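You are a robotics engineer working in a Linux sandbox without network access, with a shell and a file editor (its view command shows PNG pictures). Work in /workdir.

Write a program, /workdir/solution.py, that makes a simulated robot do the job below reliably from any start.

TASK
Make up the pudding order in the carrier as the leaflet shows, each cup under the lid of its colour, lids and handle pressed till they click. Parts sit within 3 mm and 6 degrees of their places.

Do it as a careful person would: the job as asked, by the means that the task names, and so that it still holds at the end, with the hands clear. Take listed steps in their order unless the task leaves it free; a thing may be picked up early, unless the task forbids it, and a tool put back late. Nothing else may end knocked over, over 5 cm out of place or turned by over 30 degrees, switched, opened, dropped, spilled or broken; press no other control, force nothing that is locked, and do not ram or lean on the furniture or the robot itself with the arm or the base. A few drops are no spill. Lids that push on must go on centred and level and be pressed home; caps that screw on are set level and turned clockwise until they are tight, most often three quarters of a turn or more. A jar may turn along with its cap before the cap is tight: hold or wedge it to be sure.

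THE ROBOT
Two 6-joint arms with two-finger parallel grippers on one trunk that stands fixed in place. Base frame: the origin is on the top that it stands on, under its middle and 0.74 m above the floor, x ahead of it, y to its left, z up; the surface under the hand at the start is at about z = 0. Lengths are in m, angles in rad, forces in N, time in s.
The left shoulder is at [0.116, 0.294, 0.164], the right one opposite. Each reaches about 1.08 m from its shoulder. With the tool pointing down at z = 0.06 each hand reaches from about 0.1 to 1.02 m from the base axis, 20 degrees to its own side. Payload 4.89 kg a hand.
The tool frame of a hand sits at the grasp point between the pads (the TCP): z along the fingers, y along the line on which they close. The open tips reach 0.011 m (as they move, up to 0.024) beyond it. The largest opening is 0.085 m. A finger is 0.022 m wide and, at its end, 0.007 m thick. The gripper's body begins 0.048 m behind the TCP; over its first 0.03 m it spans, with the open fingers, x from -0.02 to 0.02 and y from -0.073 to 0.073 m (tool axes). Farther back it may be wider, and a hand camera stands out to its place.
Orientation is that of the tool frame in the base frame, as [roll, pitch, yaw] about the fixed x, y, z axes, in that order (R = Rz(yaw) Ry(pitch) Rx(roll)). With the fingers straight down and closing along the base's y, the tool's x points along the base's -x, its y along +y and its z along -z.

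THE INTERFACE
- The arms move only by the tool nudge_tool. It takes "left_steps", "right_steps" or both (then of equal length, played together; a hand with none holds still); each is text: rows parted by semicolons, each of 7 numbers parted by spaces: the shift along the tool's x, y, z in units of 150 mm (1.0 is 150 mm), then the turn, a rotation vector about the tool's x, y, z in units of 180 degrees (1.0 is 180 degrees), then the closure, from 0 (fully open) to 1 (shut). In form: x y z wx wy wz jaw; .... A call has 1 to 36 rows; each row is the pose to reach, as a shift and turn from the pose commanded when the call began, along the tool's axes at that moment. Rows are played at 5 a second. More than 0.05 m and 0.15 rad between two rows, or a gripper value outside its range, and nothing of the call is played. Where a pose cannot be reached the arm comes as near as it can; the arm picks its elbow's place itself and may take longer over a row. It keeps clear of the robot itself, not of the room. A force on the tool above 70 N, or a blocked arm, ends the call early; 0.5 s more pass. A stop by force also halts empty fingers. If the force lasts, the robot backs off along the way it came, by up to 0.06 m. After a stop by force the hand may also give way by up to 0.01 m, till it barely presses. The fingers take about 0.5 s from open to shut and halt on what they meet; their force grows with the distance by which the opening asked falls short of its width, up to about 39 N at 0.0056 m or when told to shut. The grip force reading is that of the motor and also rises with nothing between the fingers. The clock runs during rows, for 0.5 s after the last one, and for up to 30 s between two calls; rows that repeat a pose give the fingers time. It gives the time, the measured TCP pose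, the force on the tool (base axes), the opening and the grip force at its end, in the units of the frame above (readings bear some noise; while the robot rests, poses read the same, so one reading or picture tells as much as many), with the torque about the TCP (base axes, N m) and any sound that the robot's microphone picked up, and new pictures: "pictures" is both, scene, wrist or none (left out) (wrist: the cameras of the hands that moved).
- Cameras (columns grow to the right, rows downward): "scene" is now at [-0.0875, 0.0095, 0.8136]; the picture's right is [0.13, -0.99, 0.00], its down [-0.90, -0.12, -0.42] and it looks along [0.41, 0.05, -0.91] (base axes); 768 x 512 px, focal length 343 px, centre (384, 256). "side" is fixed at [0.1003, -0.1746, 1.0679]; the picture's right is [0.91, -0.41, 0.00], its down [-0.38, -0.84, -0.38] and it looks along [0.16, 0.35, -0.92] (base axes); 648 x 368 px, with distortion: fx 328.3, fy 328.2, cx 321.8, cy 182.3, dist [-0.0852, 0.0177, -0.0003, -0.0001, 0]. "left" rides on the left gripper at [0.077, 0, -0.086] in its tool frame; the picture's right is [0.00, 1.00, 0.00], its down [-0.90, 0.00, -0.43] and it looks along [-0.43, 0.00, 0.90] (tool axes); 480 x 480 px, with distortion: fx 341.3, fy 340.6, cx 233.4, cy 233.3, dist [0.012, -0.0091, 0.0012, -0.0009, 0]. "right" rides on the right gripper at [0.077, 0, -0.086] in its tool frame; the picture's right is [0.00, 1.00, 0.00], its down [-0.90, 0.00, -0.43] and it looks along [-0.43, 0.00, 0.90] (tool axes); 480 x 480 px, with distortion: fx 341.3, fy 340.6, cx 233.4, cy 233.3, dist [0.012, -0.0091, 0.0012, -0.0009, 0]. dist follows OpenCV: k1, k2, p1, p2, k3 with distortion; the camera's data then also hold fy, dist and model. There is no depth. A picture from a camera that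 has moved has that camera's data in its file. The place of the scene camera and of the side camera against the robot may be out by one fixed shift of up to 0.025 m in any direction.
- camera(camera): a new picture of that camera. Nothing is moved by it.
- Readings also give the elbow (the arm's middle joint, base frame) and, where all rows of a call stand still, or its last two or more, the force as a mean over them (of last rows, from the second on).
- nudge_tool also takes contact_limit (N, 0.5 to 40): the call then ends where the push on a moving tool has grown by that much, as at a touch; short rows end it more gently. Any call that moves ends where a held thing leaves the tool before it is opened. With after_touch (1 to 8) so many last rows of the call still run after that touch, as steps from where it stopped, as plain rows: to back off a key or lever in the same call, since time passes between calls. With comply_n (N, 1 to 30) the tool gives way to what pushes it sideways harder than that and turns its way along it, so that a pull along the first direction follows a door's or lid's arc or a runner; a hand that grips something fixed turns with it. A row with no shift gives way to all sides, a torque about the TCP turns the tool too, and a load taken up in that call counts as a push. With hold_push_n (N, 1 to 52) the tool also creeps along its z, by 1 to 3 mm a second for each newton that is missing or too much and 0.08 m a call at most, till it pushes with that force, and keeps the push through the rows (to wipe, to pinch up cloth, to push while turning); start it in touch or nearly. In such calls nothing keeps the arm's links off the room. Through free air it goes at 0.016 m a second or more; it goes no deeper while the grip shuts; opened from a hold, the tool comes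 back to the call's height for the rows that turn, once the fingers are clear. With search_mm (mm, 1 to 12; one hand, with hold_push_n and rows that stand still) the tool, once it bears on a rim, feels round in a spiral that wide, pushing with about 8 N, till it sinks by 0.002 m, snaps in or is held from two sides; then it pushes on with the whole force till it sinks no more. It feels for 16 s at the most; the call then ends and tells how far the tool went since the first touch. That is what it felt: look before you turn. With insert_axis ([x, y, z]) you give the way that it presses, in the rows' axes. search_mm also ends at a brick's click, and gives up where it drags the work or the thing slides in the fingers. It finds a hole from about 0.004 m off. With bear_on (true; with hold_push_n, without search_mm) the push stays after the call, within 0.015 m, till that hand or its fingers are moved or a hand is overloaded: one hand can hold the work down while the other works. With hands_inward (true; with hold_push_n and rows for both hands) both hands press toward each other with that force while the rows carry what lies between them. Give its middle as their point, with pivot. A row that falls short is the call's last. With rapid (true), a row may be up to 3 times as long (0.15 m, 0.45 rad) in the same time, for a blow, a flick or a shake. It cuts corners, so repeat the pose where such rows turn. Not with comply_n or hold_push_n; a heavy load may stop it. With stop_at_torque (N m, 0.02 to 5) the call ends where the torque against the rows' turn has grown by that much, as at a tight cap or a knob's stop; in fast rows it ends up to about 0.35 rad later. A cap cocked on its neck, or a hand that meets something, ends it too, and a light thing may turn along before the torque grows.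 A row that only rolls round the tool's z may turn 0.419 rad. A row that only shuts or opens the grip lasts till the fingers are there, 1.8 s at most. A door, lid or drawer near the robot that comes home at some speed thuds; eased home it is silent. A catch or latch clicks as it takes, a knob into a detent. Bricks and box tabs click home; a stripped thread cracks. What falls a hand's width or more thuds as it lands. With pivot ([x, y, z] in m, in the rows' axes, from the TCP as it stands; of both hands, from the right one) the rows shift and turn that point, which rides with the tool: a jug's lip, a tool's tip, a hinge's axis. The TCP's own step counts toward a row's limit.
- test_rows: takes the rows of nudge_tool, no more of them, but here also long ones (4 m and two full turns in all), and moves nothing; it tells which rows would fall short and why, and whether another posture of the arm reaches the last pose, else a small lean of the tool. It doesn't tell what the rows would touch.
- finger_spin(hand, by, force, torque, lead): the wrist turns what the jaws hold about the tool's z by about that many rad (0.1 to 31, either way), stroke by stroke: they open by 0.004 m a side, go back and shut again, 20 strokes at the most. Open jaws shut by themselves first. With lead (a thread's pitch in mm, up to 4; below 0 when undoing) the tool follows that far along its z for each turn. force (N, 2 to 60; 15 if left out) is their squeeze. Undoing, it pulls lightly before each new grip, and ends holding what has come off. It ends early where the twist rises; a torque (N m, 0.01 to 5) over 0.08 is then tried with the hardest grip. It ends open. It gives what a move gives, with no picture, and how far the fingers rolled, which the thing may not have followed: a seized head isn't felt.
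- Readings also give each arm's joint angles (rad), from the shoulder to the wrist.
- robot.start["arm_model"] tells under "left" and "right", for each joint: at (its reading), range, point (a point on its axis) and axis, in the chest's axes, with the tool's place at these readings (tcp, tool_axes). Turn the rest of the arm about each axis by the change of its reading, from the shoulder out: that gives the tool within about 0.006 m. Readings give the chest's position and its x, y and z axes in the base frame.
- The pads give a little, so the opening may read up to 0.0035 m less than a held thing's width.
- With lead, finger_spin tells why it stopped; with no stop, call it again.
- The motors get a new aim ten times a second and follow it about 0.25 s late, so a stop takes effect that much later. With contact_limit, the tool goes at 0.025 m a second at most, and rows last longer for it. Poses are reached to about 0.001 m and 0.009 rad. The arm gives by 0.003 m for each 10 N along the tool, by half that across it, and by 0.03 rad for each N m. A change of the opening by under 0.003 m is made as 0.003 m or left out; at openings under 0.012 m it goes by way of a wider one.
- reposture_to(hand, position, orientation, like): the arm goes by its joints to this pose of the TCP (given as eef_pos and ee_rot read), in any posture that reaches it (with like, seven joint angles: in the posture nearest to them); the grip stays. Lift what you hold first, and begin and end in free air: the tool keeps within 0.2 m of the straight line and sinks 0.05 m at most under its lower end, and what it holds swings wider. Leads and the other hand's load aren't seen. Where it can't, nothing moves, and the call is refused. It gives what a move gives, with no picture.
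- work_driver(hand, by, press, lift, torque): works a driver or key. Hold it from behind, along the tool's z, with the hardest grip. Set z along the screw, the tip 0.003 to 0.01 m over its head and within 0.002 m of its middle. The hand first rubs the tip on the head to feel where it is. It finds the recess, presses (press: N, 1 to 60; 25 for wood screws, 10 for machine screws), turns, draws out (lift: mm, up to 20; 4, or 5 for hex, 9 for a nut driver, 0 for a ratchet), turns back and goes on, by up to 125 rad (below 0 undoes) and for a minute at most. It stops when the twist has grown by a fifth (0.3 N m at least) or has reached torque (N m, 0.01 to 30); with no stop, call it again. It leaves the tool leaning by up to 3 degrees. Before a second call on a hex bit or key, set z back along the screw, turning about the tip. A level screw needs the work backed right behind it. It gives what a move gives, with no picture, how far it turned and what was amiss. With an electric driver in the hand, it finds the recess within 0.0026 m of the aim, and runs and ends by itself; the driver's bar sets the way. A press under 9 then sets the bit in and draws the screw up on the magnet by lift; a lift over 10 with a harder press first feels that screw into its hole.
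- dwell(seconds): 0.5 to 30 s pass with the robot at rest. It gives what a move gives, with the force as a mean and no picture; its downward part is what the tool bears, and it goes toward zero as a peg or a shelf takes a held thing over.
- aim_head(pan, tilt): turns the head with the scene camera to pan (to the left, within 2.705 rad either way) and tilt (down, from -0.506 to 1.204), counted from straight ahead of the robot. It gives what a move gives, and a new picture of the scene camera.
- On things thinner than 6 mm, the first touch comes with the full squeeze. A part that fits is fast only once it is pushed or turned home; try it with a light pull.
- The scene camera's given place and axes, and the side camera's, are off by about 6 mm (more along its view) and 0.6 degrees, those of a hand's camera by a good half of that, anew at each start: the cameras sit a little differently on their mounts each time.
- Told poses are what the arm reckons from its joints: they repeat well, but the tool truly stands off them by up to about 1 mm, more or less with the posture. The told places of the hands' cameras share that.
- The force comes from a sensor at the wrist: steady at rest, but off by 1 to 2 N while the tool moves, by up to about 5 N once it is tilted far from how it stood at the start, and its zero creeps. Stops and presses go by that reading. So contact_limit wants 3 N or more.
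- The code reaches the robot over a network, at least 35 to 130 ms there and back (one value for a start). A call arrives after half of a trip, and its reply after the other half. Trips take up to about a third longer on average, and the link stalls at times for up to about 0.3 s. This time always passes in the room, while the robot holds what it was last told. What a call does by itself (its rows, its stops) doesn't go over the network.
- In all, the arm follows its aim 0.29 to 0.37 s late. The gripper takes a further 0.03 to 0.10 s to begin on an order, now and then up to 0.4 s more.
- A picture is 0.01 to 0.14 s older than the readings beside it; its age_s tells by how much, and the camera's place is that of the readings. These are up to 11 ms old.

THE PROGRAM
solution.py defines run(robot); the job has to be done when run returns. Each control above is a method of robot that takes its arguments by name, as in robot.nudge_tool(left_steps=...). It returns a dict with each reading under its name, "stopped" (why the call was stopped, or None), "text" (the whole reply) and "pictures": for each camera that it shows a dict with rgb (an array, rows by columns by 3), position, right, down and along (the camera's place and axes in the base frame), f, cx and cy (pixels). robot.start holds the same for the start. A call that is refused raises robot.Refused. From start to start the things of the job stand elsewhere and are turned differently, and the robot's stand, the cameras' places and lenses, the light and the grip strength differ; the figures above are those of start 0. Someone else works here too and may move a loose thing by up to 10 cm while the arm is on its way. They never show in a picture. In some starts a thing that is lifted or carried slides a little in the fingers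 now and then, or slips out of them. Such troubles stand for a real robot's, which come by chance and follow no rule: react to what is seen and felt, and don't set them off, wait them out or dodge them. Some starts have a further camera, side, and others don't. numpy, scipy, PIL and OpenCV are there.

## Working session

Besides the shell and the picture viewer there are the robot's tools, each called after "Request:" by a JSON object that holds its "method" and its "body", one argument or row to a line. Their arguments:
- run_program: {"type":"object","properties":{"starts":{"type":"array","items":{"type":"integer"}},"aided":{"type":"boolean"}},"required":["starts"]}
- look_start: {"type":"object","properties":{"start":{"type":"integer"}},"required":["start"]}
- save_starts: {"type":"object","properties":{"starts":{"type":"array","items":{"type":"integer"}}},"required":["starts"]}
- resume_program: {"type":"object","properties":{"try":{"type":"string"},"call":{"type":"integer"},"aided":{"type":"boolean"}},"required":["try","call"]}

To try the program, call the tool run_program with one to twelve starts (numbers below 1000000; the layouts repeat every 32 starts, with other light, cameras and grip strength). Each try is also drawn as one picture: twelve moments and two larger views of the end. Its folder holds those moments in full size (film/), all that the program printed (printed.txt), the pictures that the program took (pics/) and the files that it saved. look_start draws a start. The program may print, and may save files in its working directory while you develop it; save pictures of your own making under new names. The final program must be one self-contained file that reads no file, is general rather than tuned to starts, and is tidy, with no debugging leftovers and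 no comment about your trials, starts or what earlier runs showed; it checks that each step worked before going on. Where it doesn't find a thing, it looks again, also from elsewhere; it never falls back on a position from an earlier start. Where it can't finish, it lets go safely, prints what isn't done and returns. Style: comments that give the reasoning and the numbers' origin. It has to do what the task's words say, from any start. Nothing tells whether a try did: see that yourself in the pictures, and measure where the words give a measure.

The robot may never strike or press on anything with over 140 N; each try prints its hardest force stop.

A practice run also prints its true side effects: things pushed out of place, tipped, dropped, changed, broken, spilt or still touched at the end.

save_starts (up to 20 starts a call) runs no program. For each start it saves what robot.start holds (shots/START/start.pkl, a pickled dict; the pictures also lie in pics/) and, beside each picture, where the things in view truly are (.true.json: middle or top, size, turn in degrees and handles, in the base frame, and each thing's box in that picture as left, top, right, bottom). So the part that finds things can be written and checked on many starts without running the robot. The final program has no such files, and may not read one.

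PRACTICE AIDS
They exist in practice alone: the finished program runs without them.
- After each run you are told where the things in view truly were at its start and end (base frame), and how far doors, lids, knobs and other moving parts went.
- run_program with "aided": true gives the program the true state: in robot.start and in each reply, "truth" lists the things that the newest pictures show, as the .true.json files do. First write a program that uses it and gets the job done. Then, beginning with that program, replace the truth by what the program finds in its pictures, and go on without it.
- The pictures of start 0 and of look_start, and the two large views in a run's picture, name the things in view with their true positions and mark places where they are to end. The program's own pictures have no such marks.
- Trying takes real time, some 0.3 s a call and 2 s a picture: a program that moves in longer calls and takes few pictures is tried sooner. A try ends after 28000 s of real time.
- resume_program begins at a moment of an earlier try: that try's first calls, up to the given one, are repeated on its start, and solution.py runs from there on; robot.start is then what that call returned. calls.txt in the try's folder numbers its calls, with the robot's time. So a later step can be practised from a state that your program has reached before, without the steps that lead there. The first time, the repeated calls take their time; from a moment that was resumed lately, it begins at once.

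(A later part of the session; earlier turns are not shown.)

View /workdir/v/sc.png

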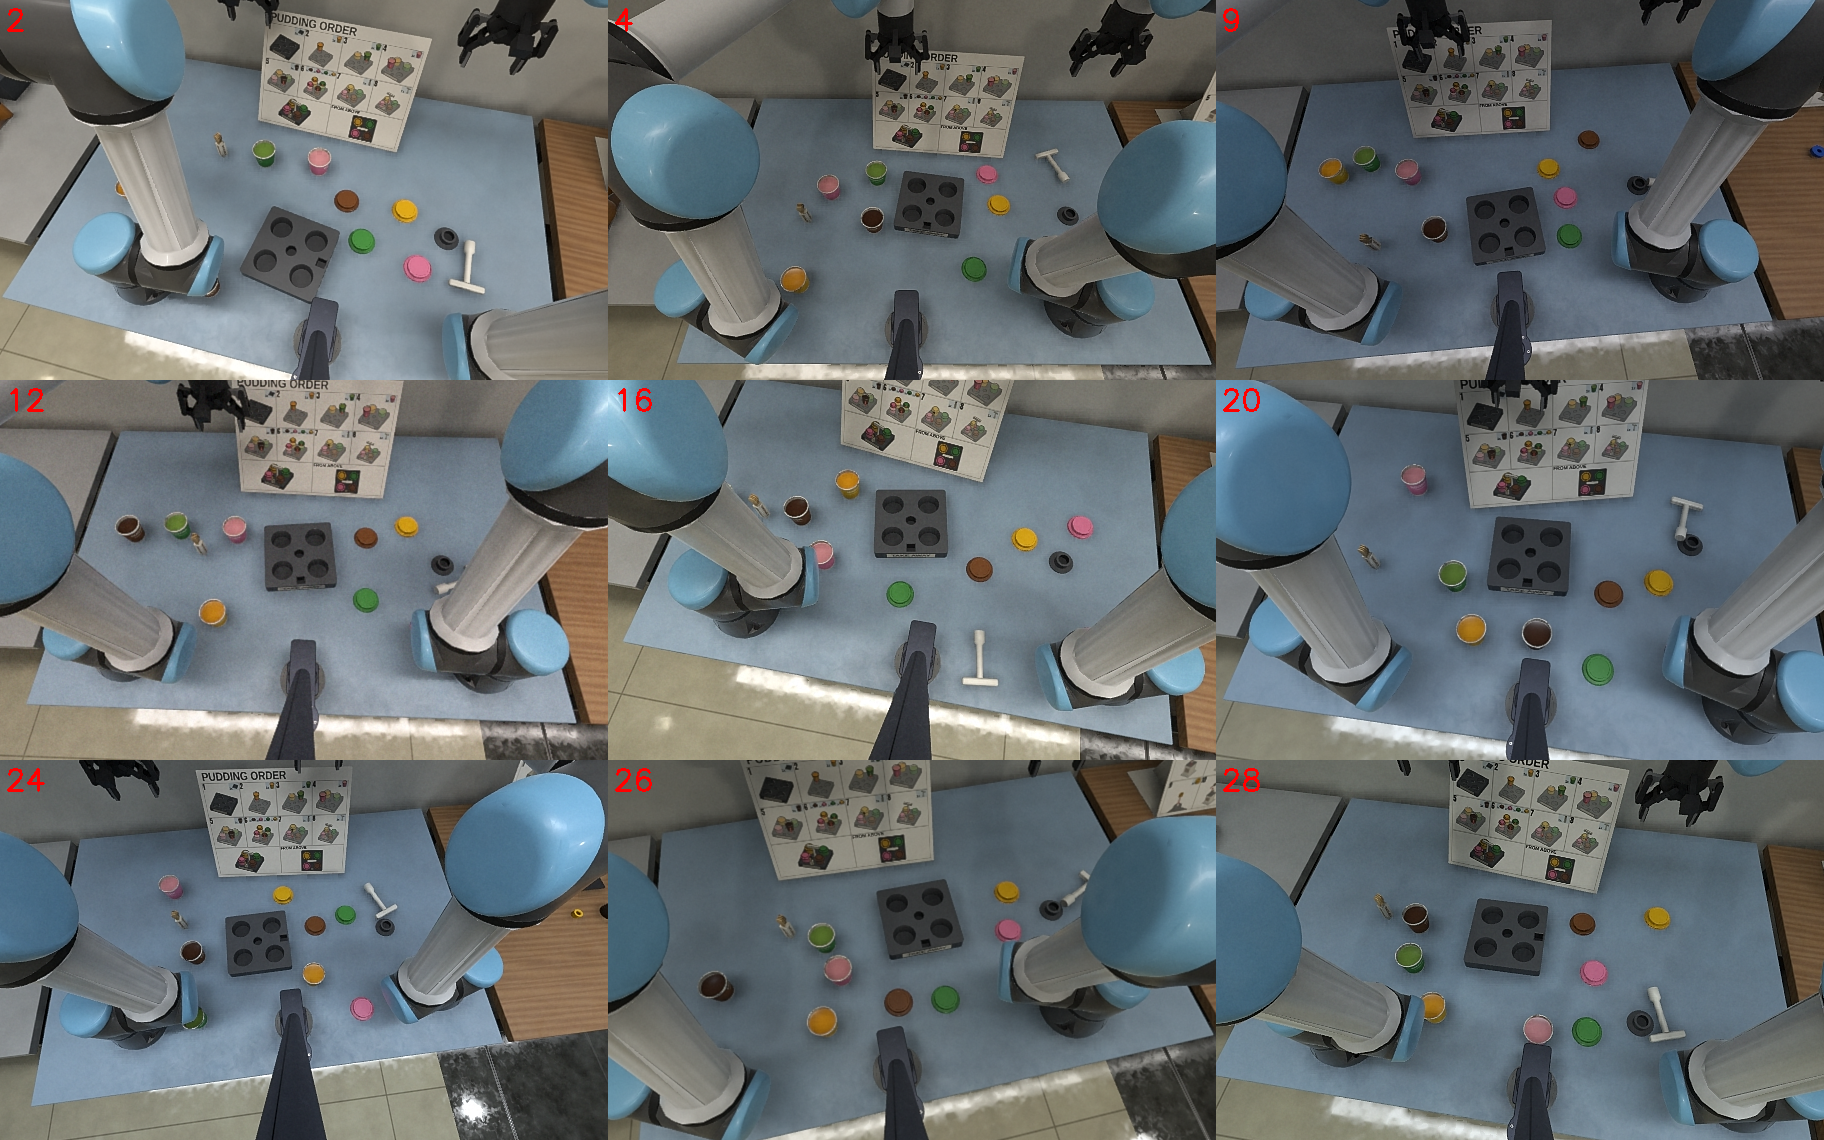

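```bash
cd /workdir; cat > kin0.py <<'E'
import pickle,numpy as np
from scipy.spatial.transform import Rotation as Rot
np.set_printoptions(precision=4,suppress=True,linewidth=150)
def fk(m,q):
    R=np.eye(3);t=np.zeros(3);pts=[];axs=[]
    for i in range(7):
        p=np.array(m['point'][i]);a=np.array(m['axis'][i])
        pts.append(R@p+t);axs.append(R@a)
        if np.linalg.norm(a)<.5: continue
        Ri=Rot.from_rotvec(a/np.linalg.norm(a)*(q[i]-m['at'][i])).as_matrix()
        t=R@(p-Ri@p)+t;R=R@Ri
    return R@np.array(m['tcp'])+t,R@np.array(m['tool_axes']).T,np.array(pts),np.array(axs)
for s in (0,5):
  d=pickle.load(open(f'shots/{s}/start.pkl','rb'))
  for h in('left','right'):
    m=d['arm_model'][h]
    p,R,pts,axs=fk(m,[0,0,0,np.pi/2,np.pi/2,np.pi/2,0])
    print(h,p);print(R);print(np.hstack([pts,axs]))
E
python3 kin0.py
cat > solution.py <<'E'
import numpy as np, pickle
from scipy.spatial.transform import Rotation as Rot, Slerp
def down(yaw,tilt=0.):
    # yaw 0: camera on the robot's side
    return Rot.from_euler('z',yaw)*Rot.from_euler('y',np.pi)*Rot.from_euler('y',tilt)
class A:
    def __init__(s,robot): s.r=robot; s.st=robot.start; s.log=[]
    def pose(s,h): return np.array(s.st[h+'_eef_pos']),Rot.from_euler('xyz',s.st[h+'_ee_rot'])
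    def go(s,h,p,R,jaw=0,pic=None,**k):
        p=np.array(p,float)
        while True:
            p0,R0=s.pose(h)
            d=R0.inv().apply(p-p0); w=(R0.inv()*R).as_rotvec()
            n=int(max(np.linalg.norm(d)/.035,np.linalg.norm(w)/.13))+1
            m=min(n,35)
            rows=[list(d*(i+1)/n/.15)+list(w*(i+1)/n/np.pi)+[jaw] for i in range(m)]
            rows.append(rows[-1])
            kw={h+'_steps':';'.join(' '.join('%.5f'%x for x in r) for r in rows)}
            if pic and m==n: kw['pictures']=pic
            s.st=s.r.nudge_tool(**kw,**k)
            if m==n or s.st['stopped']: break
        print(h,p,s.st[h+'_eef_pos'],s.st['stopped'],s.st[h+'_joint angles'],s.st['time'])
        if pic: s.log.append(s.st)
        return s.st
def run(robot):
    a=A(robot)
    T={t['name']:t for t in robot.start['truth']}
    print(robot.start['truth'])
    # leaflet
    a.go('left',[.35,.45,.35],down(0))
    a.go('right',[.40,-0.01,.33],down(0))
    r=a.go('right',[.42,0.113,.20],down(0,-.75),pic='both'); print(r['text'])
    for y in (0.22,0.12,0.02):
        a.go('right',[.47,y,.20],down(0,-.75),pic='wrist')
        a.go('right',[.45,y,.12],down(0,-.75),pic='wrist')
    a.go('right',[.35,.1,.25],down(0))
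    c=T['cup carrier']['centre']
    a.go('right',[c[0]+.02,c[1],.15],down(0),pic='wrist')
    a.go('right',[c[0]+.06,c[1],.15],down(0,.44),pic='wrist')
    a.go('right',[c[0]-.11,c[1]-.02,.10],down(0,-.4),pic='wrist')
    a.go('right',[c[0]-.11,c[1]-.02,.20],down(0))
    c=T['carrier handle']['centre']
    a.go('right',[c[0]+.06,c[1],.12],down(0,.44),pic='wrist')
    a.go('right',[c[0]-0.02,c[1],.07],down(0,0),pic='wrist')
    a.go('right',[.31,-.265,.06],down(0,0),pic='wrist')
    c=T['green pudding lid']['centre']
    a.go('right',[c[0],c[1],.06],down(0,0),pic='wrist')
    a.go('right',[c[0]-.04,c[1],.05],down(0,-.6),pic='wrist')
    a.go('right',[.35,-.2,.25],down(0))
    c=T['berry pudding cup']['centre']
    a.go('left',[c[0],c[1],.12],down(0,0),pic='both')
    a.go('left',[c[0]-.05,c[1],.10],down(0,-.5),pic='wrist')
    a.go('left',[c[0],c[1],.2],down(0,0))
    c=T['spoon pack']['centre']
    a.go('left',[c[0]+.1,c[1],.2],down(0,0),pic='wrist')
    a.go('left',[c[0]+.1,c[1],.2],down(np.pi/2,0),pic='wrist')
    a.go('left',[c[0]+.1,c[1],.2],down(np.pi*.8,0),pic='wrist')
    a.go('left',[c[0]+.1,c[1]-.03,.12],down(np.pi*.8,0),pic='both')
    pickle.dump(a.log,open('log.pkl','wb'))
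E
```

```text
left [0.5519 0.286  0.1829]
[[-1.     -0.0001 -0.    ]
 [-0.0001  1.      0.    ]
 [ 0.      0.     -1.    ]]
[[ 0.06    0.42    0.      0.      0.     -1.    ]
 [ 0.06    0.282   0.     -0.0001  1.      0.    ]
 [ 0.06    0.282   0.      0.      0.      0.    ]
 [ 0.0599  0.413   0.425  -0.0001  1.     -0.    ]
 [ 0.4519  0.413   0.4251  0.0001 -1.     -0.    ]
 [ 0.452   0.286   0.4251  1.      0.0001 -0.0001]
 [ 0.552   0.286   0.325   0.     -0.      1.    ]]
right [ 0.552  -0.2859  0.1831]
[[-1.     -0.0001  0.0002]
 [-0.0001  1.      0.    ]
 [-0.0002  0.     -1.    ]]
[[ 0.06   -0.42    0.      0.      0.      1.    ]
 [ 0.0599 -0.282   0.     -0.      1.      0.    ]
 [ 0.0599 -0.282   0.      0.      0.      0.    ]
 [ 0.06   -0.4129  0.425  -0.      1.     -0.    ]
 [ 0.4519 -0.413   0.4251  0.     -1.      0.    ]
 [ 0.452  -0.286   0.4251 -1.     -0.     -0.0002]
 [ 0.552  -0.286   0.3251  0.0002  0.     -1.    ]]
left [0.552  0.286  0.1829]
[[-1.      0.0002 -0.0001]
 [ 0.0001  1.     -0.0001]
 [ 0.0001 -0.0001 -1.    ]]
[[ 0.06    0.42    0.      0.      0.     -1.    ]
 [ 0.06    0.282   0.      0.0001  1.      0.    ]
 [ 0.06    0.282   0.      0.      0.      0.    ]
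 [ 0.06    0.413   0.425   0.0001  1.     -0.    ]
 [ 0.4521  0.413   0.425  -0.0001 -1.     -0.    ]
 [ 0.452   0.286   0.425   1.     -0.0001 -0.0001]
 [ 0.552   0.286   0.325   0.0001  0.0001  1.    ]]
right [ 0.552 -0.286  0.183]
[[-1.      0.0001  0.0001]
 [ 0.0001  1.      0.    ]
 [-0.0001  0.     -1.    ]]
[[ 0.06   -0.42    0.      0.      0.      1.    ]
 [ 0.06   -0.282   0.     -0.      1.      0.    ]
 [ 0.06   -0.282   0.      0.      0.      0.    ]
 [ 0.06   -0.413   0.425  -0.      1.     -0.    ]
 [ 0.452  -0.413   0.4251  0.     -1.      0.    ]
 [ 0.452  -0.286   0.4251 -1.     -0.     -0.    ]
 [ 0.5519 -0.2859  0.325   0.0001  0.     -1.    ]]
```

Request:
{"method": "run_program", "body": {
  "starts": [0],
  "aided": true
}}

```text
start 0: the program ran to its end; ended at 55 s after 27 calls; force stops 0; side effects: none; picture: runs/004_start0/film.png
truly, at the start (base frame, m): cup carrier middle [0.342, 0.109, 0.015], turned -101.0 degrees; mango pudding cup middle [0.227, 0.289, 0.03], turned -114.0 degrees; matcha pudding cup middle [0.21, 0.386, 0.03], turned -25.0 degrees; berry pudding cup middle [0.396, 0.391, 0.03], turned 23.0 degrees; cocoa pudding cup middle [0.416, 0.282, 0.03], turned -80.0 degrees; spoon pack middle [0.195, 0.496, 0.044], turned -105.0 degrees; yellow pudding lid middle [0.136, 0.049, 0.008], turned 157.0 degrees; green pudding lid middle [0.282, -0.085, 0.008], turned -108.0 degrees; pink pudding lid middle [0.166, -0.083, 0.008], turned -124.0 degrees; brown pudding lid middle [0.15, -0.288, 0.008], turned 41.0 degrees; carrier handle middle [0.413, -0.156, 0.011], turned 179.0 degrees; order leaflet middle [0.603, 0.113, 0.133], turned -82.0 degrees
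truly, at the end (base frame, m): cup carrier middle [0.342, 0.109, 0.015], turned -101.0 degrees; mango pudding cup middle [0.227, 0.289, 0.03], turned -114.0 degrees; matcha pudding cup middle [0.21, 0.386, 0.03], turned -25.0 degrees; berry pudding cup middle [0.396, 0.391, 0.03], turned 23.0 degrees; cocoa pudding cup middle [0.416, 0.282, 0.03], turned -80.0 degrees; spoon pack middle [0.195, 0.496, 0.044], turned -105.0 degrees; yellow pudding lid middle [0.136, 0.049, 0.008], turned 157.0 degrees; green pudding lid middle [0.282, -0.085, 0.008], turned -108.0 degrees; pink pudding lid middle [0.166, -0.083, 0.008], turned -124.0 degrees; brown pudding lid middle [0.15, -0.288, 0.008], turned 41.0 degrees; carrier handle middle [0.413, -0.156, 0.011], turned 179.0 degrees; handle holder middle [0.31, -0.265, 0.01], turned 90.0 degrees; order leaflet middle [0.603, 0.113, 0.133], turned -82.0 degrees
.8
right [0.45 0.22 0.12] [0.4501, 0.2203, 0.1202] None [1.033, 0.675, 0.0, 1.56, 2.686, 2.196, 0.881] 9.4
right [0.47 0.12 0.2 ] [0.4698, 0.12, 0.1998] None [0.916, 0.412, 0.0, 1.773, 2.704, 2.14, 0.763] 11.2
right [0.45 0.12 0.12] [0.4497, 0.1201, 0.1201] None [0.944, 0.52, 0.0, 1.861, 2.883, 2.155, 0.792] 12.7
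right [0.47 0.02 0.2 ] [0.4702, 0.0202, 0.2002] None [0.796, 0.246, 0.0, 2.03, 2.855, 2.082, 0.637] 14.5
right [0.45 0.02 0.12] [0.4499, 0.0201, 0.1207] None [0.824, 0.377, 0.0, 2.121, 3.054, 2.094, 0.668] 16.1
right [0.35 0.1  0.25] [0.3499, 0.0995, 0.2505] None [0.834, 0.229, 0.0, 1.564, 1.796, 1.567, 0.836] 18.4
right [0.362 0.109 0.15 ] [0.3624, 0.1094, 0.1492] None [0.831, 0.344, 0.0, 1.684, 2.026, 1.574, 0.833] 20.2
right [0.402 0.109 0.15 ] [0.4017, 0.1084, 0.1505] None [0.675, 0.525, 0.0, 1.375, 1.548, 1.3, 0.628] 22.0
right [0.232 0.089 0.1  ] [0.2326, 0.0889, 0.0996] None [1.154, 0.267, 0.0, 2.059, 2.499, 1.934, 1.122] 24.3
right [0.232 0.089 0.2  ] [0.2314, 0.0894, 0.1998] None [0.995, 0.133, 0.0, 1.812, 1.943, 1.573, 1.0] 26.1
right [ 0.473 -0.156  0.12 ] [0.4742, -0.1549, 0.1205] None [0.243, 0.311, 0.0, 1.759, 1.642, 1.471, 0.211] 29.2
right [ 0.393 -0.156  0.07 ] [0.3934, -0.1554, 0.0707] None [0.354, 0.059, 0.0, 2.29, 2.351, 1.576, 0.354] 31.0
right [ 0.31  -0.265  0.06 ] [0.3094, -0.2648, 0.0597] None [0.082, -0.293, 0.0, 2.62, 2.321, 1.571, 0.084] 32.8
right [ 0.282 -0.085  0.06 ] [0.2825, -0.0851, 0.0602] None [0.648, 0.028, 0.0, 2.365, 2.395, 1.574, 0.648] 34.9
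right [ 0.242 -0.085  0.05 ] [0.2423, -0.0847, 0.0505] None [1.03, 0.176, 0.0, 2.594, 3.107, 2.077, 0.942] 36.9
right [ 0.35 -0.2   0.25] [0.3501, -0.2009, 0.2498] None [0.265, -0.356, 0.0, 2.108, 1.752, 1.567, 0.265] 39.5
left [0.396 0.391 0.12 ] [0.3949, 0.391, 0.12] None [-0.321, -0.293, 0.0, 2.424, 2.129, 1.574, -0.323] 41.8
left [0.346 0.391 0.1  ] [0.3598, 0.3913, 0.1057] None [-0.532, -0.672, 0.0, 2.763, 2.403, 1.391, -0.506] 43.4
left [0.396 0.391 0.2  ] [0.396, 0.3906, 0.1999] None [-0.321, -0.401, 0.0, 2.267, 1.868, 1.571, -0.321] 44.9
left [0.295 0.496 0.2  ] [0.2945, 0.4961, 0.2001] None [-0.89, -0.731, 0.0, 2.4, 1.67, 1.567, -0.89] 47.1
left [0.295 0.496 0.2  ] [0.2953, 0.4966, 0.1998] None [-0.887, -0.723, 0.0, 2.398, 1.67, 1.571, 0.682] 50.6
left [0.295 0.496 0.2  ] [0.2954, 0.4961, 0.1997] None [-0.88, -0.723, 0.0, 2.398, 1.674, 1.574, 1.634] 53.2
left [0.295 0.466 0.12 ] [0.295, 0.4654, 0.1202] None [-0.782, -0.691, 0.0, 2.597, 1.904, 1.574, 1.731] 54.8
```

```bash
cd /workdir; ls runs/004_start0 runs/004_start0/pics runs/004_start0/film; head -c 5000 runs/004_start0/printed.txt; cat runs/004_start0/calls.txt | cut -c1-200 | head -8
cat > m.py <<'E'
import sys,cv2,numpy as np,os
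def mont(files,out,cols=3,scale=1.,gain=1.):
    ims=[]
    for f in files:
        im=cv2.imread(f) if isinstance(f,str) else f
        im=cv2.resize(im,None,fx=scale,fy=scale,interpolation=cv2.INTER_CUBIC if scale>1 else cv2.INTER_AREA)
        if gain!=1: im=np.clip(255*(im/255.)**(1/gain),0,255).astype(np.uint8)
        if isinstance(f,str): cv2.putText(im,os.path.basename(f)[:-4],(4,16),0,.5,(0,0,255),1)
        ims.append(im)
    H=max(i.shape[0] for i in ims);W=max(i.shape[1] for i in ims)
    rows=(len(ims)+cols-1)//cols
    o=np.zeros((rows*H,cols*W,3),np.uint8)
    for k,i in enumerate(ims): o[k//cols*H:k//cols*H+i.shape[0],k%cols*W:k%cols*W+i.shape[1]]=i
    cv2.imwrite(out,o)
if __name__=='__main__':
    mont(sys.argv[4:],'/workdir/v/m.png',int(sys.argv[1]),float(sys.argv[2]),float(sys.argv[3]))
E
```

```text
runs/004_start0:
calls.txt
film
film.png
log.pkl
pics
printed.txt
solution.py

runs/004_start0/film:
00_0s.png
01_6s.png
02_11s.png
03_18s.png
04_24s.png
05_31s.png
06_37s.png
07_42s.png
08_47s.png
09_53s.png
10_55s.png
11_55s.png

runs/004_start0/pics:
000_left.json
000_left.png
000_right.json
000_right.png
000_scene.json
000_scene.png
000_side.json
000_side.png
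003_right.json
003_right.png
003_scene.json
003_scene.png
004_right.json
004_right.png
005_right.json
005_right.png
006_right.json
006_right.png
008_right.json
008_right.png
009_right.json
009_right.png
010_right.json
010_right.png
013_right.json
013_right.png
014_right.json
014_right.png
015_right.json
015_right.png
018_right.json
018_right.png
019_right.json
019_right.png
021_right.json
021_right.png
022_right.json
022_right.png
023_right.json
023_right.png
026_left.json
026_left.png
026_scene.json
026_scene.png
027_left.json
027_left.png
029_left.json
029_left.png
031_left.json
031_left.png
032_left.json
032_left.png
034_left.json
034_left.png
034_scene.json
034_scene.png
[{'name': 'cup carrier', 'centre': [0.342, 0.109, 0.015], 'size': [0.184, 0.184, 0.03], 'yaw': -101.0, 'tilt': 0, 'foot_top_z': [0.0, 0.03]}, {'name': 'mango pudding cup', 'centre': [0.227, 0.289, 0.03], 'size': [0.062, 0.062, 0.06], 'yaw': -114.0, 'tilt': 0, 'foot_top_z': [0.0, 0.06]}, {'name': 'matcha pudding cup', 'centre': [0.21, 0.386, 0.03], 'size': [0.062, 0.062, 0.06], 'yaw': -25.0, 'tilt': 0, 'foot_top_z': [0.0, 0.06]}, {'name': 'berry pudding cup', 'centre': [0.396, 0.391, 0.03], 'size': [0.062, 0.062, 0.06], 'yaw': 23.0, 'tilt': 0, 'foot_top_z': [0.0, 0.06]}, {'name': 'cocoa pudding cup', 'centre': [0.416, 0.282, 0.03], 'size': [0.062, 0.062, 0.06], 'yaw': -80.0, 'tilt': 0, 'foot_top_z': [0.0, 0.06]}, {'name': 'spoon pack', 'centre': [0.195, 0.496, 0.044], 'size': [0.019, 0.019, 0.088], 'yaw': -105.0, 'tilt': 0, 'foot_top_z': [0.0, 0.088]}, {'name': 'yellow pudding lid', 'centre': [0.136, 0.049, 0.008], 'size': [0.068, 0.068, 0.016], 'yaw': 157.0, 'tilt': 0, 'foot_top_z': [0.0, 0.016]}, {'name': 'green pudding lid', 'centre': [0.282, -0.085, 0.008], 'size': [0.068, 0.068, 0.016], 'yaw': -108.0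, 'tilt': 0, 'foot_top_z': [0.0, 0.016]}, {'name': 'pink pudding lid', 'centre': [0.166, -0.083, 0.008], 'size': [0.068, 0.068, 0.016], 'yaw': -124.0, 'tilt': 0, 'foot_top_z': [0.0, 0.016]}, {'name': 'brown pudding lid', 'centre': [0.15, -0.288, 0.008], 'size': [0.068, 0.068, 0.016], 'yaw': 41.0, 'tilt': 0, 'foot_top_z': [0.0, 0.016]}, {'name': 'carrier handle', 'centre': [0.413, -0.156, 0.011], 'size': [0.08, 0.024, 0.12], 'yaw': 179.0, 'tilt': 92, 'foot_top_z': [-0.004, 0.025]}, {'name': 'order leaflet', 'centre': [0.603, 0.113, 0.133], 'size': [0.42, 0.193, 0.265], 'yaw': -82.0, 'tilt': 0, 'foot_top_z': [0.0, 0.265]}]
left [0.35 0.45 0.35] [0.35, 0.4502, 0.3499] None [-0.581, -0.565, 0.0, 1.96, 1.396, 1.571, -0.583] 1.9
right [ 0.4  -0.01  0.33] [0.3997, -0.0101, 0.3298] None [0.625, 0.054, 0.0, 1.559, 1.614, 1.571, 0.625] 3.9
right [0.42  0.113 0.2  ] [0.4194, 0.1127, 0.2002] None [0.979, 0.349, 0.0, 1.852, 2.676, 2.168, 0.834] 6.0
time: 6.0
left_eef_pos: [0.3501, 0.4504, 0.3499]
left_ee_rot: [3.142, 0.002, 3.142]
left_force: [0.2, -0.1, -0.3]
left_moment: [0.04, 0.02, 0.0]
left_gripper_width: 0.0853
left_grasp_force: 0.0
left_joint angles: [-0.581, -0.564, 0.0, 1.958, 1.396, 1.571, -0.583]
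left_elbow: [-0.1261, 0.289, 0.5229]
right_eef_pos: [0.4194, 0.1127, 0.2002]
right_ee_rot: [3.138, 0.743, 3.138]
right_force: [-0.3, -0.2, 0.3]
right_moment: [0.01, -0.03, 0.1]
right_gripper_width: 0.0853
right_grasp_force: 0.0
right_joint angles: [0.979, 0.349, 0.0, 1.852, 2.676, 2.168, 0.834]
right_elbow: [0.135, -0.295, 0.5629]
right joints allow a turn about the tool's z of: [2.094, -3.84]
chest position: [-0.0, 0.0001, 0.164]
chest axes: [[1.0, 0.0, 0.0], [0.0, 1.0, 0.0], [0.0, 0.0, 1.0]]
head pan, tilt: [0.131, 1.141]
right [0.47 0.22 0.2 ] [0.4704, 0.2197, 0.1995] None [1.009, 0.593, 0.0, 1.468, 2.52, 2.192, 0.859] 7.8
right [0.45 0.22 0.12] [0.4501, 0.2203, 0.1202] None [1.033, 0.675, 0.0, 1.56, 2.686, 2.196, 0.881] 9.4
right [0.47 0.12 0.2 ] [0.4698, 0.12, 0.1998] None [0.916, 0.412, 0.0, 1.773, 2.704, 2.14, 0.763] 11.2
right [0.45 0.12 0.12] [0.4497, 0.1201, 0.1201] None [0.944, 0.52, 0.0, 1.861, 2.883, 2.155, 0.792] 12.7
right [0.47 0.02 0.2 ] [0.4702, 0.0202, 0.2002] None [0.796, 0.246, 0.0, 2.03, 2.855, 2.082, 0.637] 14.5
right [0.45 0.02 0.12] [0.4499, 0.0201, 0.1207] None [0.824, 0.377, 0.0, 2.121, 3.054, 2.094, 0.668] 16.1
right [0.35 0.1  0.25] [0.3499, 0.0995, 0.2505] None [0.834, 0.229, 0.0, 1.564, 1.796, 1.567, 0.836] 18.4
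right [0.362 0.109 0.15 ] [0.3624, 0.1094, 0.1492] None [0.831, 0.344, 0.0, 1.684, 2.026, 1.574, 0.833] 20.2
right [0.402 0.109 0.15 ] [0.4017, 0.1084, 0.1505] None [0.675, 0.525, 0.0, 1.375, 1.548, 1.3, 0.628] 22.0
right [0.232 0.089 0.1  ] [0.2326, 0.0889, 0.0996] None [1.154, 0.267, 0.0, 2.059, 2.499, 1.934, 1.122] 24.3
right [0.232 0.089 0.2  ] [0.2314, 0.0894, 0.1998] None [0.995, 0.133, 0.0, 1.812, 1.943, 1.573, 1.0] 26.1
right [ 0.473 -0.156  0.12 ] [0.4742, -0.1549, 0.1205] None [0.243, 0.311, 0.0, 1.759, 1.642, 1.471, 0.211] 29.2
right [ 0.393 -0.156  0.07 ] [0.3934, -0.1554, 0.0707] None [0.354, 0.059, 0.0, 2.29, 2.351, 1.576, 0.354] 31.0
right [ 0.31  -0.265  0.06 ] [0.3094, -0.2648, 0.0597] None [0.082, -0.293, 0.0, 2.62, 2.321, 1.571, 0.084] 32.8
right [ 0.282 -0.085  0.06 ] [0.2825, -0.0851, 0.0602] None [0.648, 0.028, 0.0, 2.365, 2.395, 1.574, 0.648] 34.9
right [ 0.242 -0.085  0.05 ] [0.2423, -0.0847, 0.0505] None [1.03, 0.176, 0.0, 2.594, 3.107, 2.077, 0.942] 36.9
right [ 0.35 -0.2   0.25] [0.3501, -0.2009, 0.2498] None [0.265, -0.356, 0.0, 2.108, 1.752, 1.567, 0.265] 39.5
left [0.396 0.391 0.12 ] [0.3949, 0.391, 0.12] None [-0.321, -0.293, 0.0, 2.424, 2.129, 1.574, -0.323] 41.8
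left [0.346 0.391 0.1  ] [0.3598, 0.3913, 0.1057] None [-0.532, -0.672, 0.0, 2.763, 2.403, 1.391, -0.506] 43.4
left [0.396 0.391 0.2  ] [0.396, 0.3906, 0.1999] None [-0.321, -0.401, 0.0, 21 1.9 s nudge_tool
2 3.9 s nudge_tool
3 6.0 s nudge_tool
4 7.8 s nudge_tool
5 9.4 s nudge_tool
6 11.2 s nudge_tool
7 12.7 s nudge_tool
8 14.5 s nudge_tool
```

View /workdir/runs/004_start0/film.png

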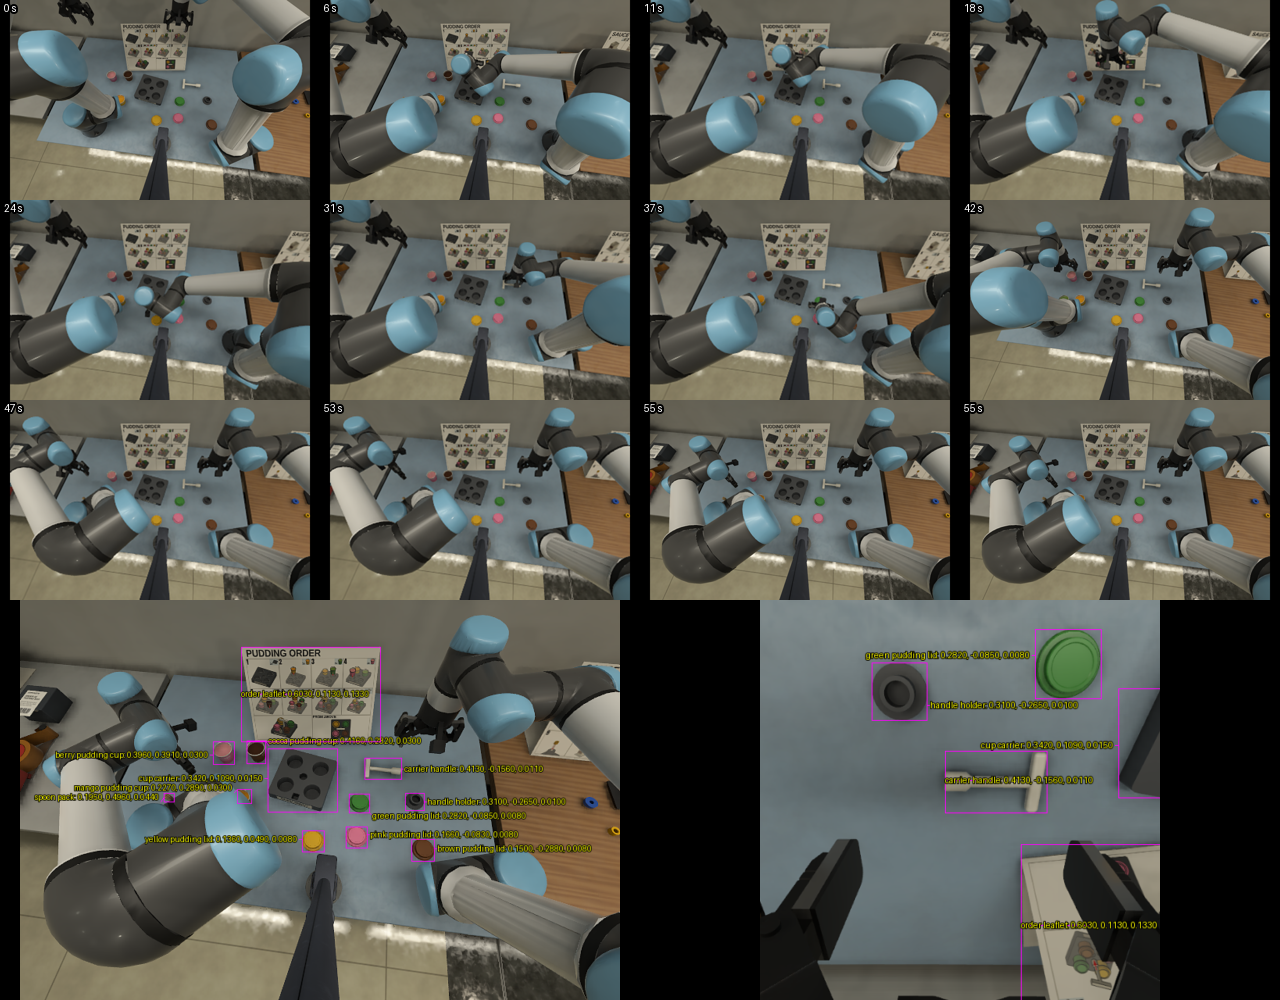

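```bash
cd /workdir; python3 -c "
import m,cv2
P='runs/004_start0/pics/'
m.mont([cv2.imread(P+'%03d_right.png'%i)[::-1,::-1][130:].copy() for i in (4,6,9,5,8,10)],'v/m.png',3,1.35,1.4)
"
```

```text
(no output)
```

View /workdir/v/m.png

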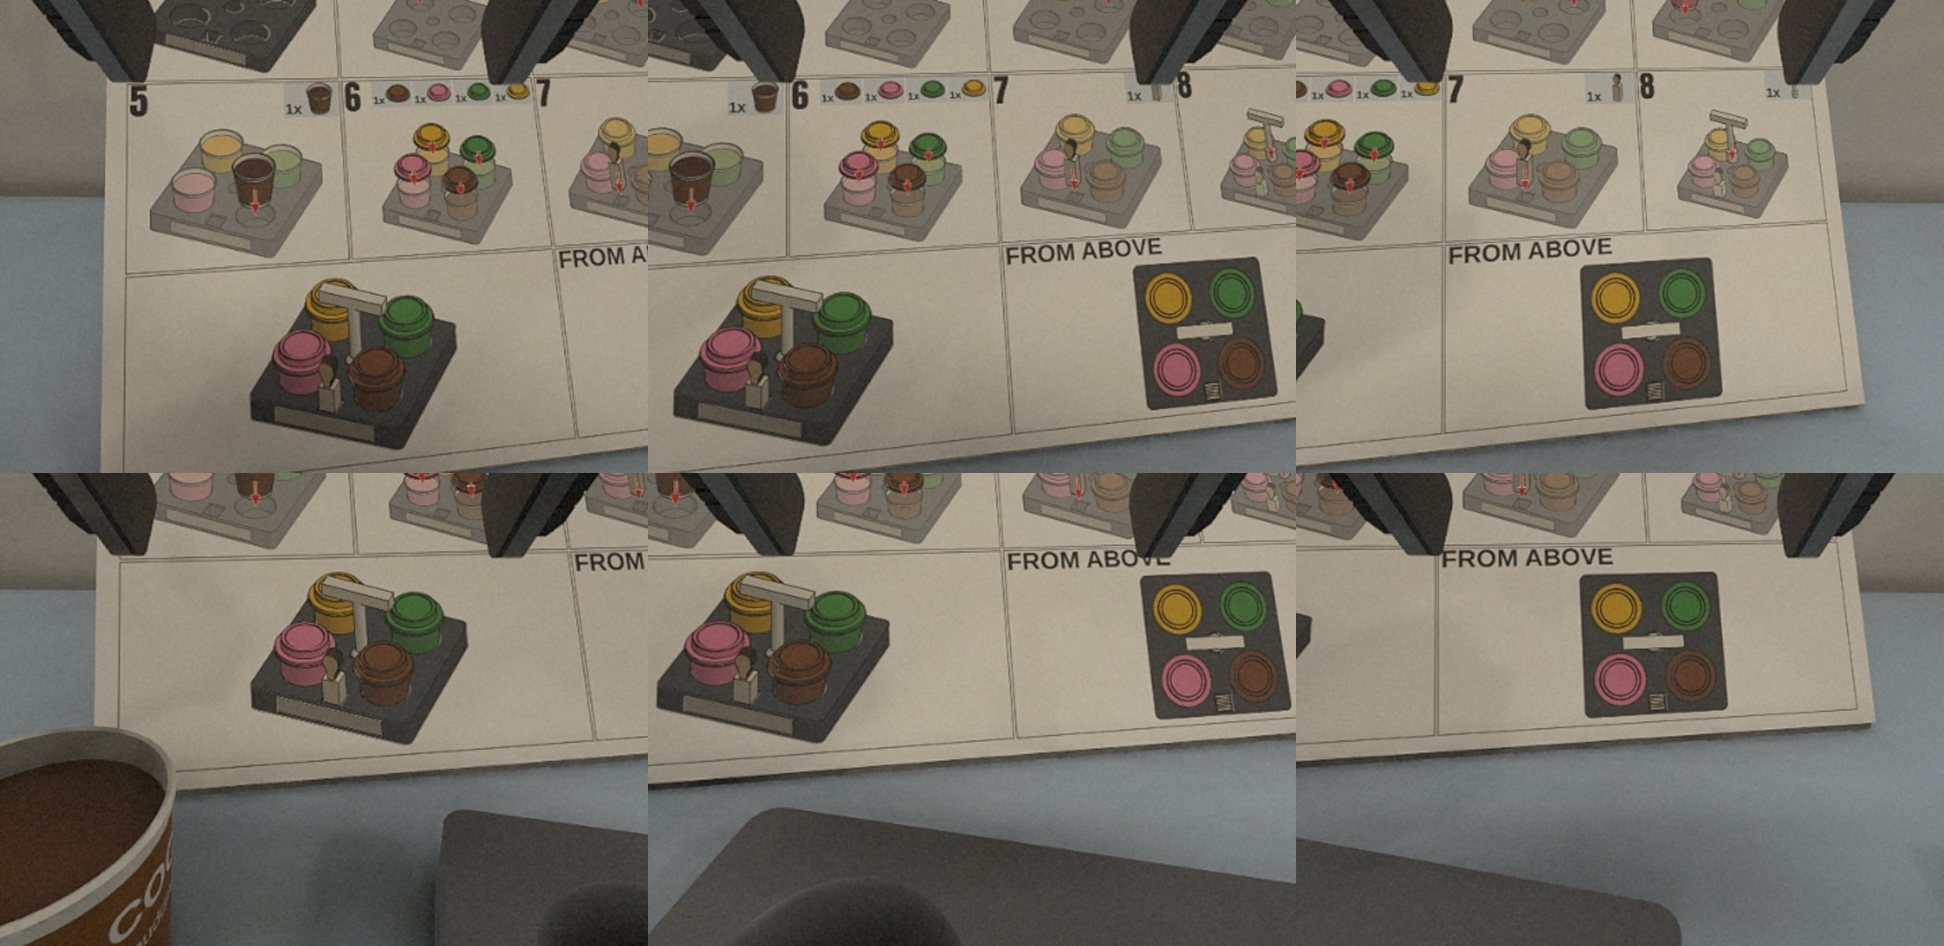

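```bash
cd /workdir; python3 -c "
import m,cv2
P='runs/004_start0/pics/'
L=lambda i:cv2.imread(P+'%03d_right.png'%i)[::-1,::-1].copy()
m.mont([L(5)[190:340,175:360],L(10)[190:340,190:340],L(9)[190:310,110:280]],'v/m.png',3,3.6,1.5)
m.mont([P+'%03d_right.png'%i for i in (13,14,15,18,19,21,22,23)],'v/m2.png',4,1,1.4)
m.mont([P+'%03d_left.png'%i for i in (26,27,29,31,32,34)],'v/m3.png',3,1.2,1.4)
"
```

```text
(no output)
```

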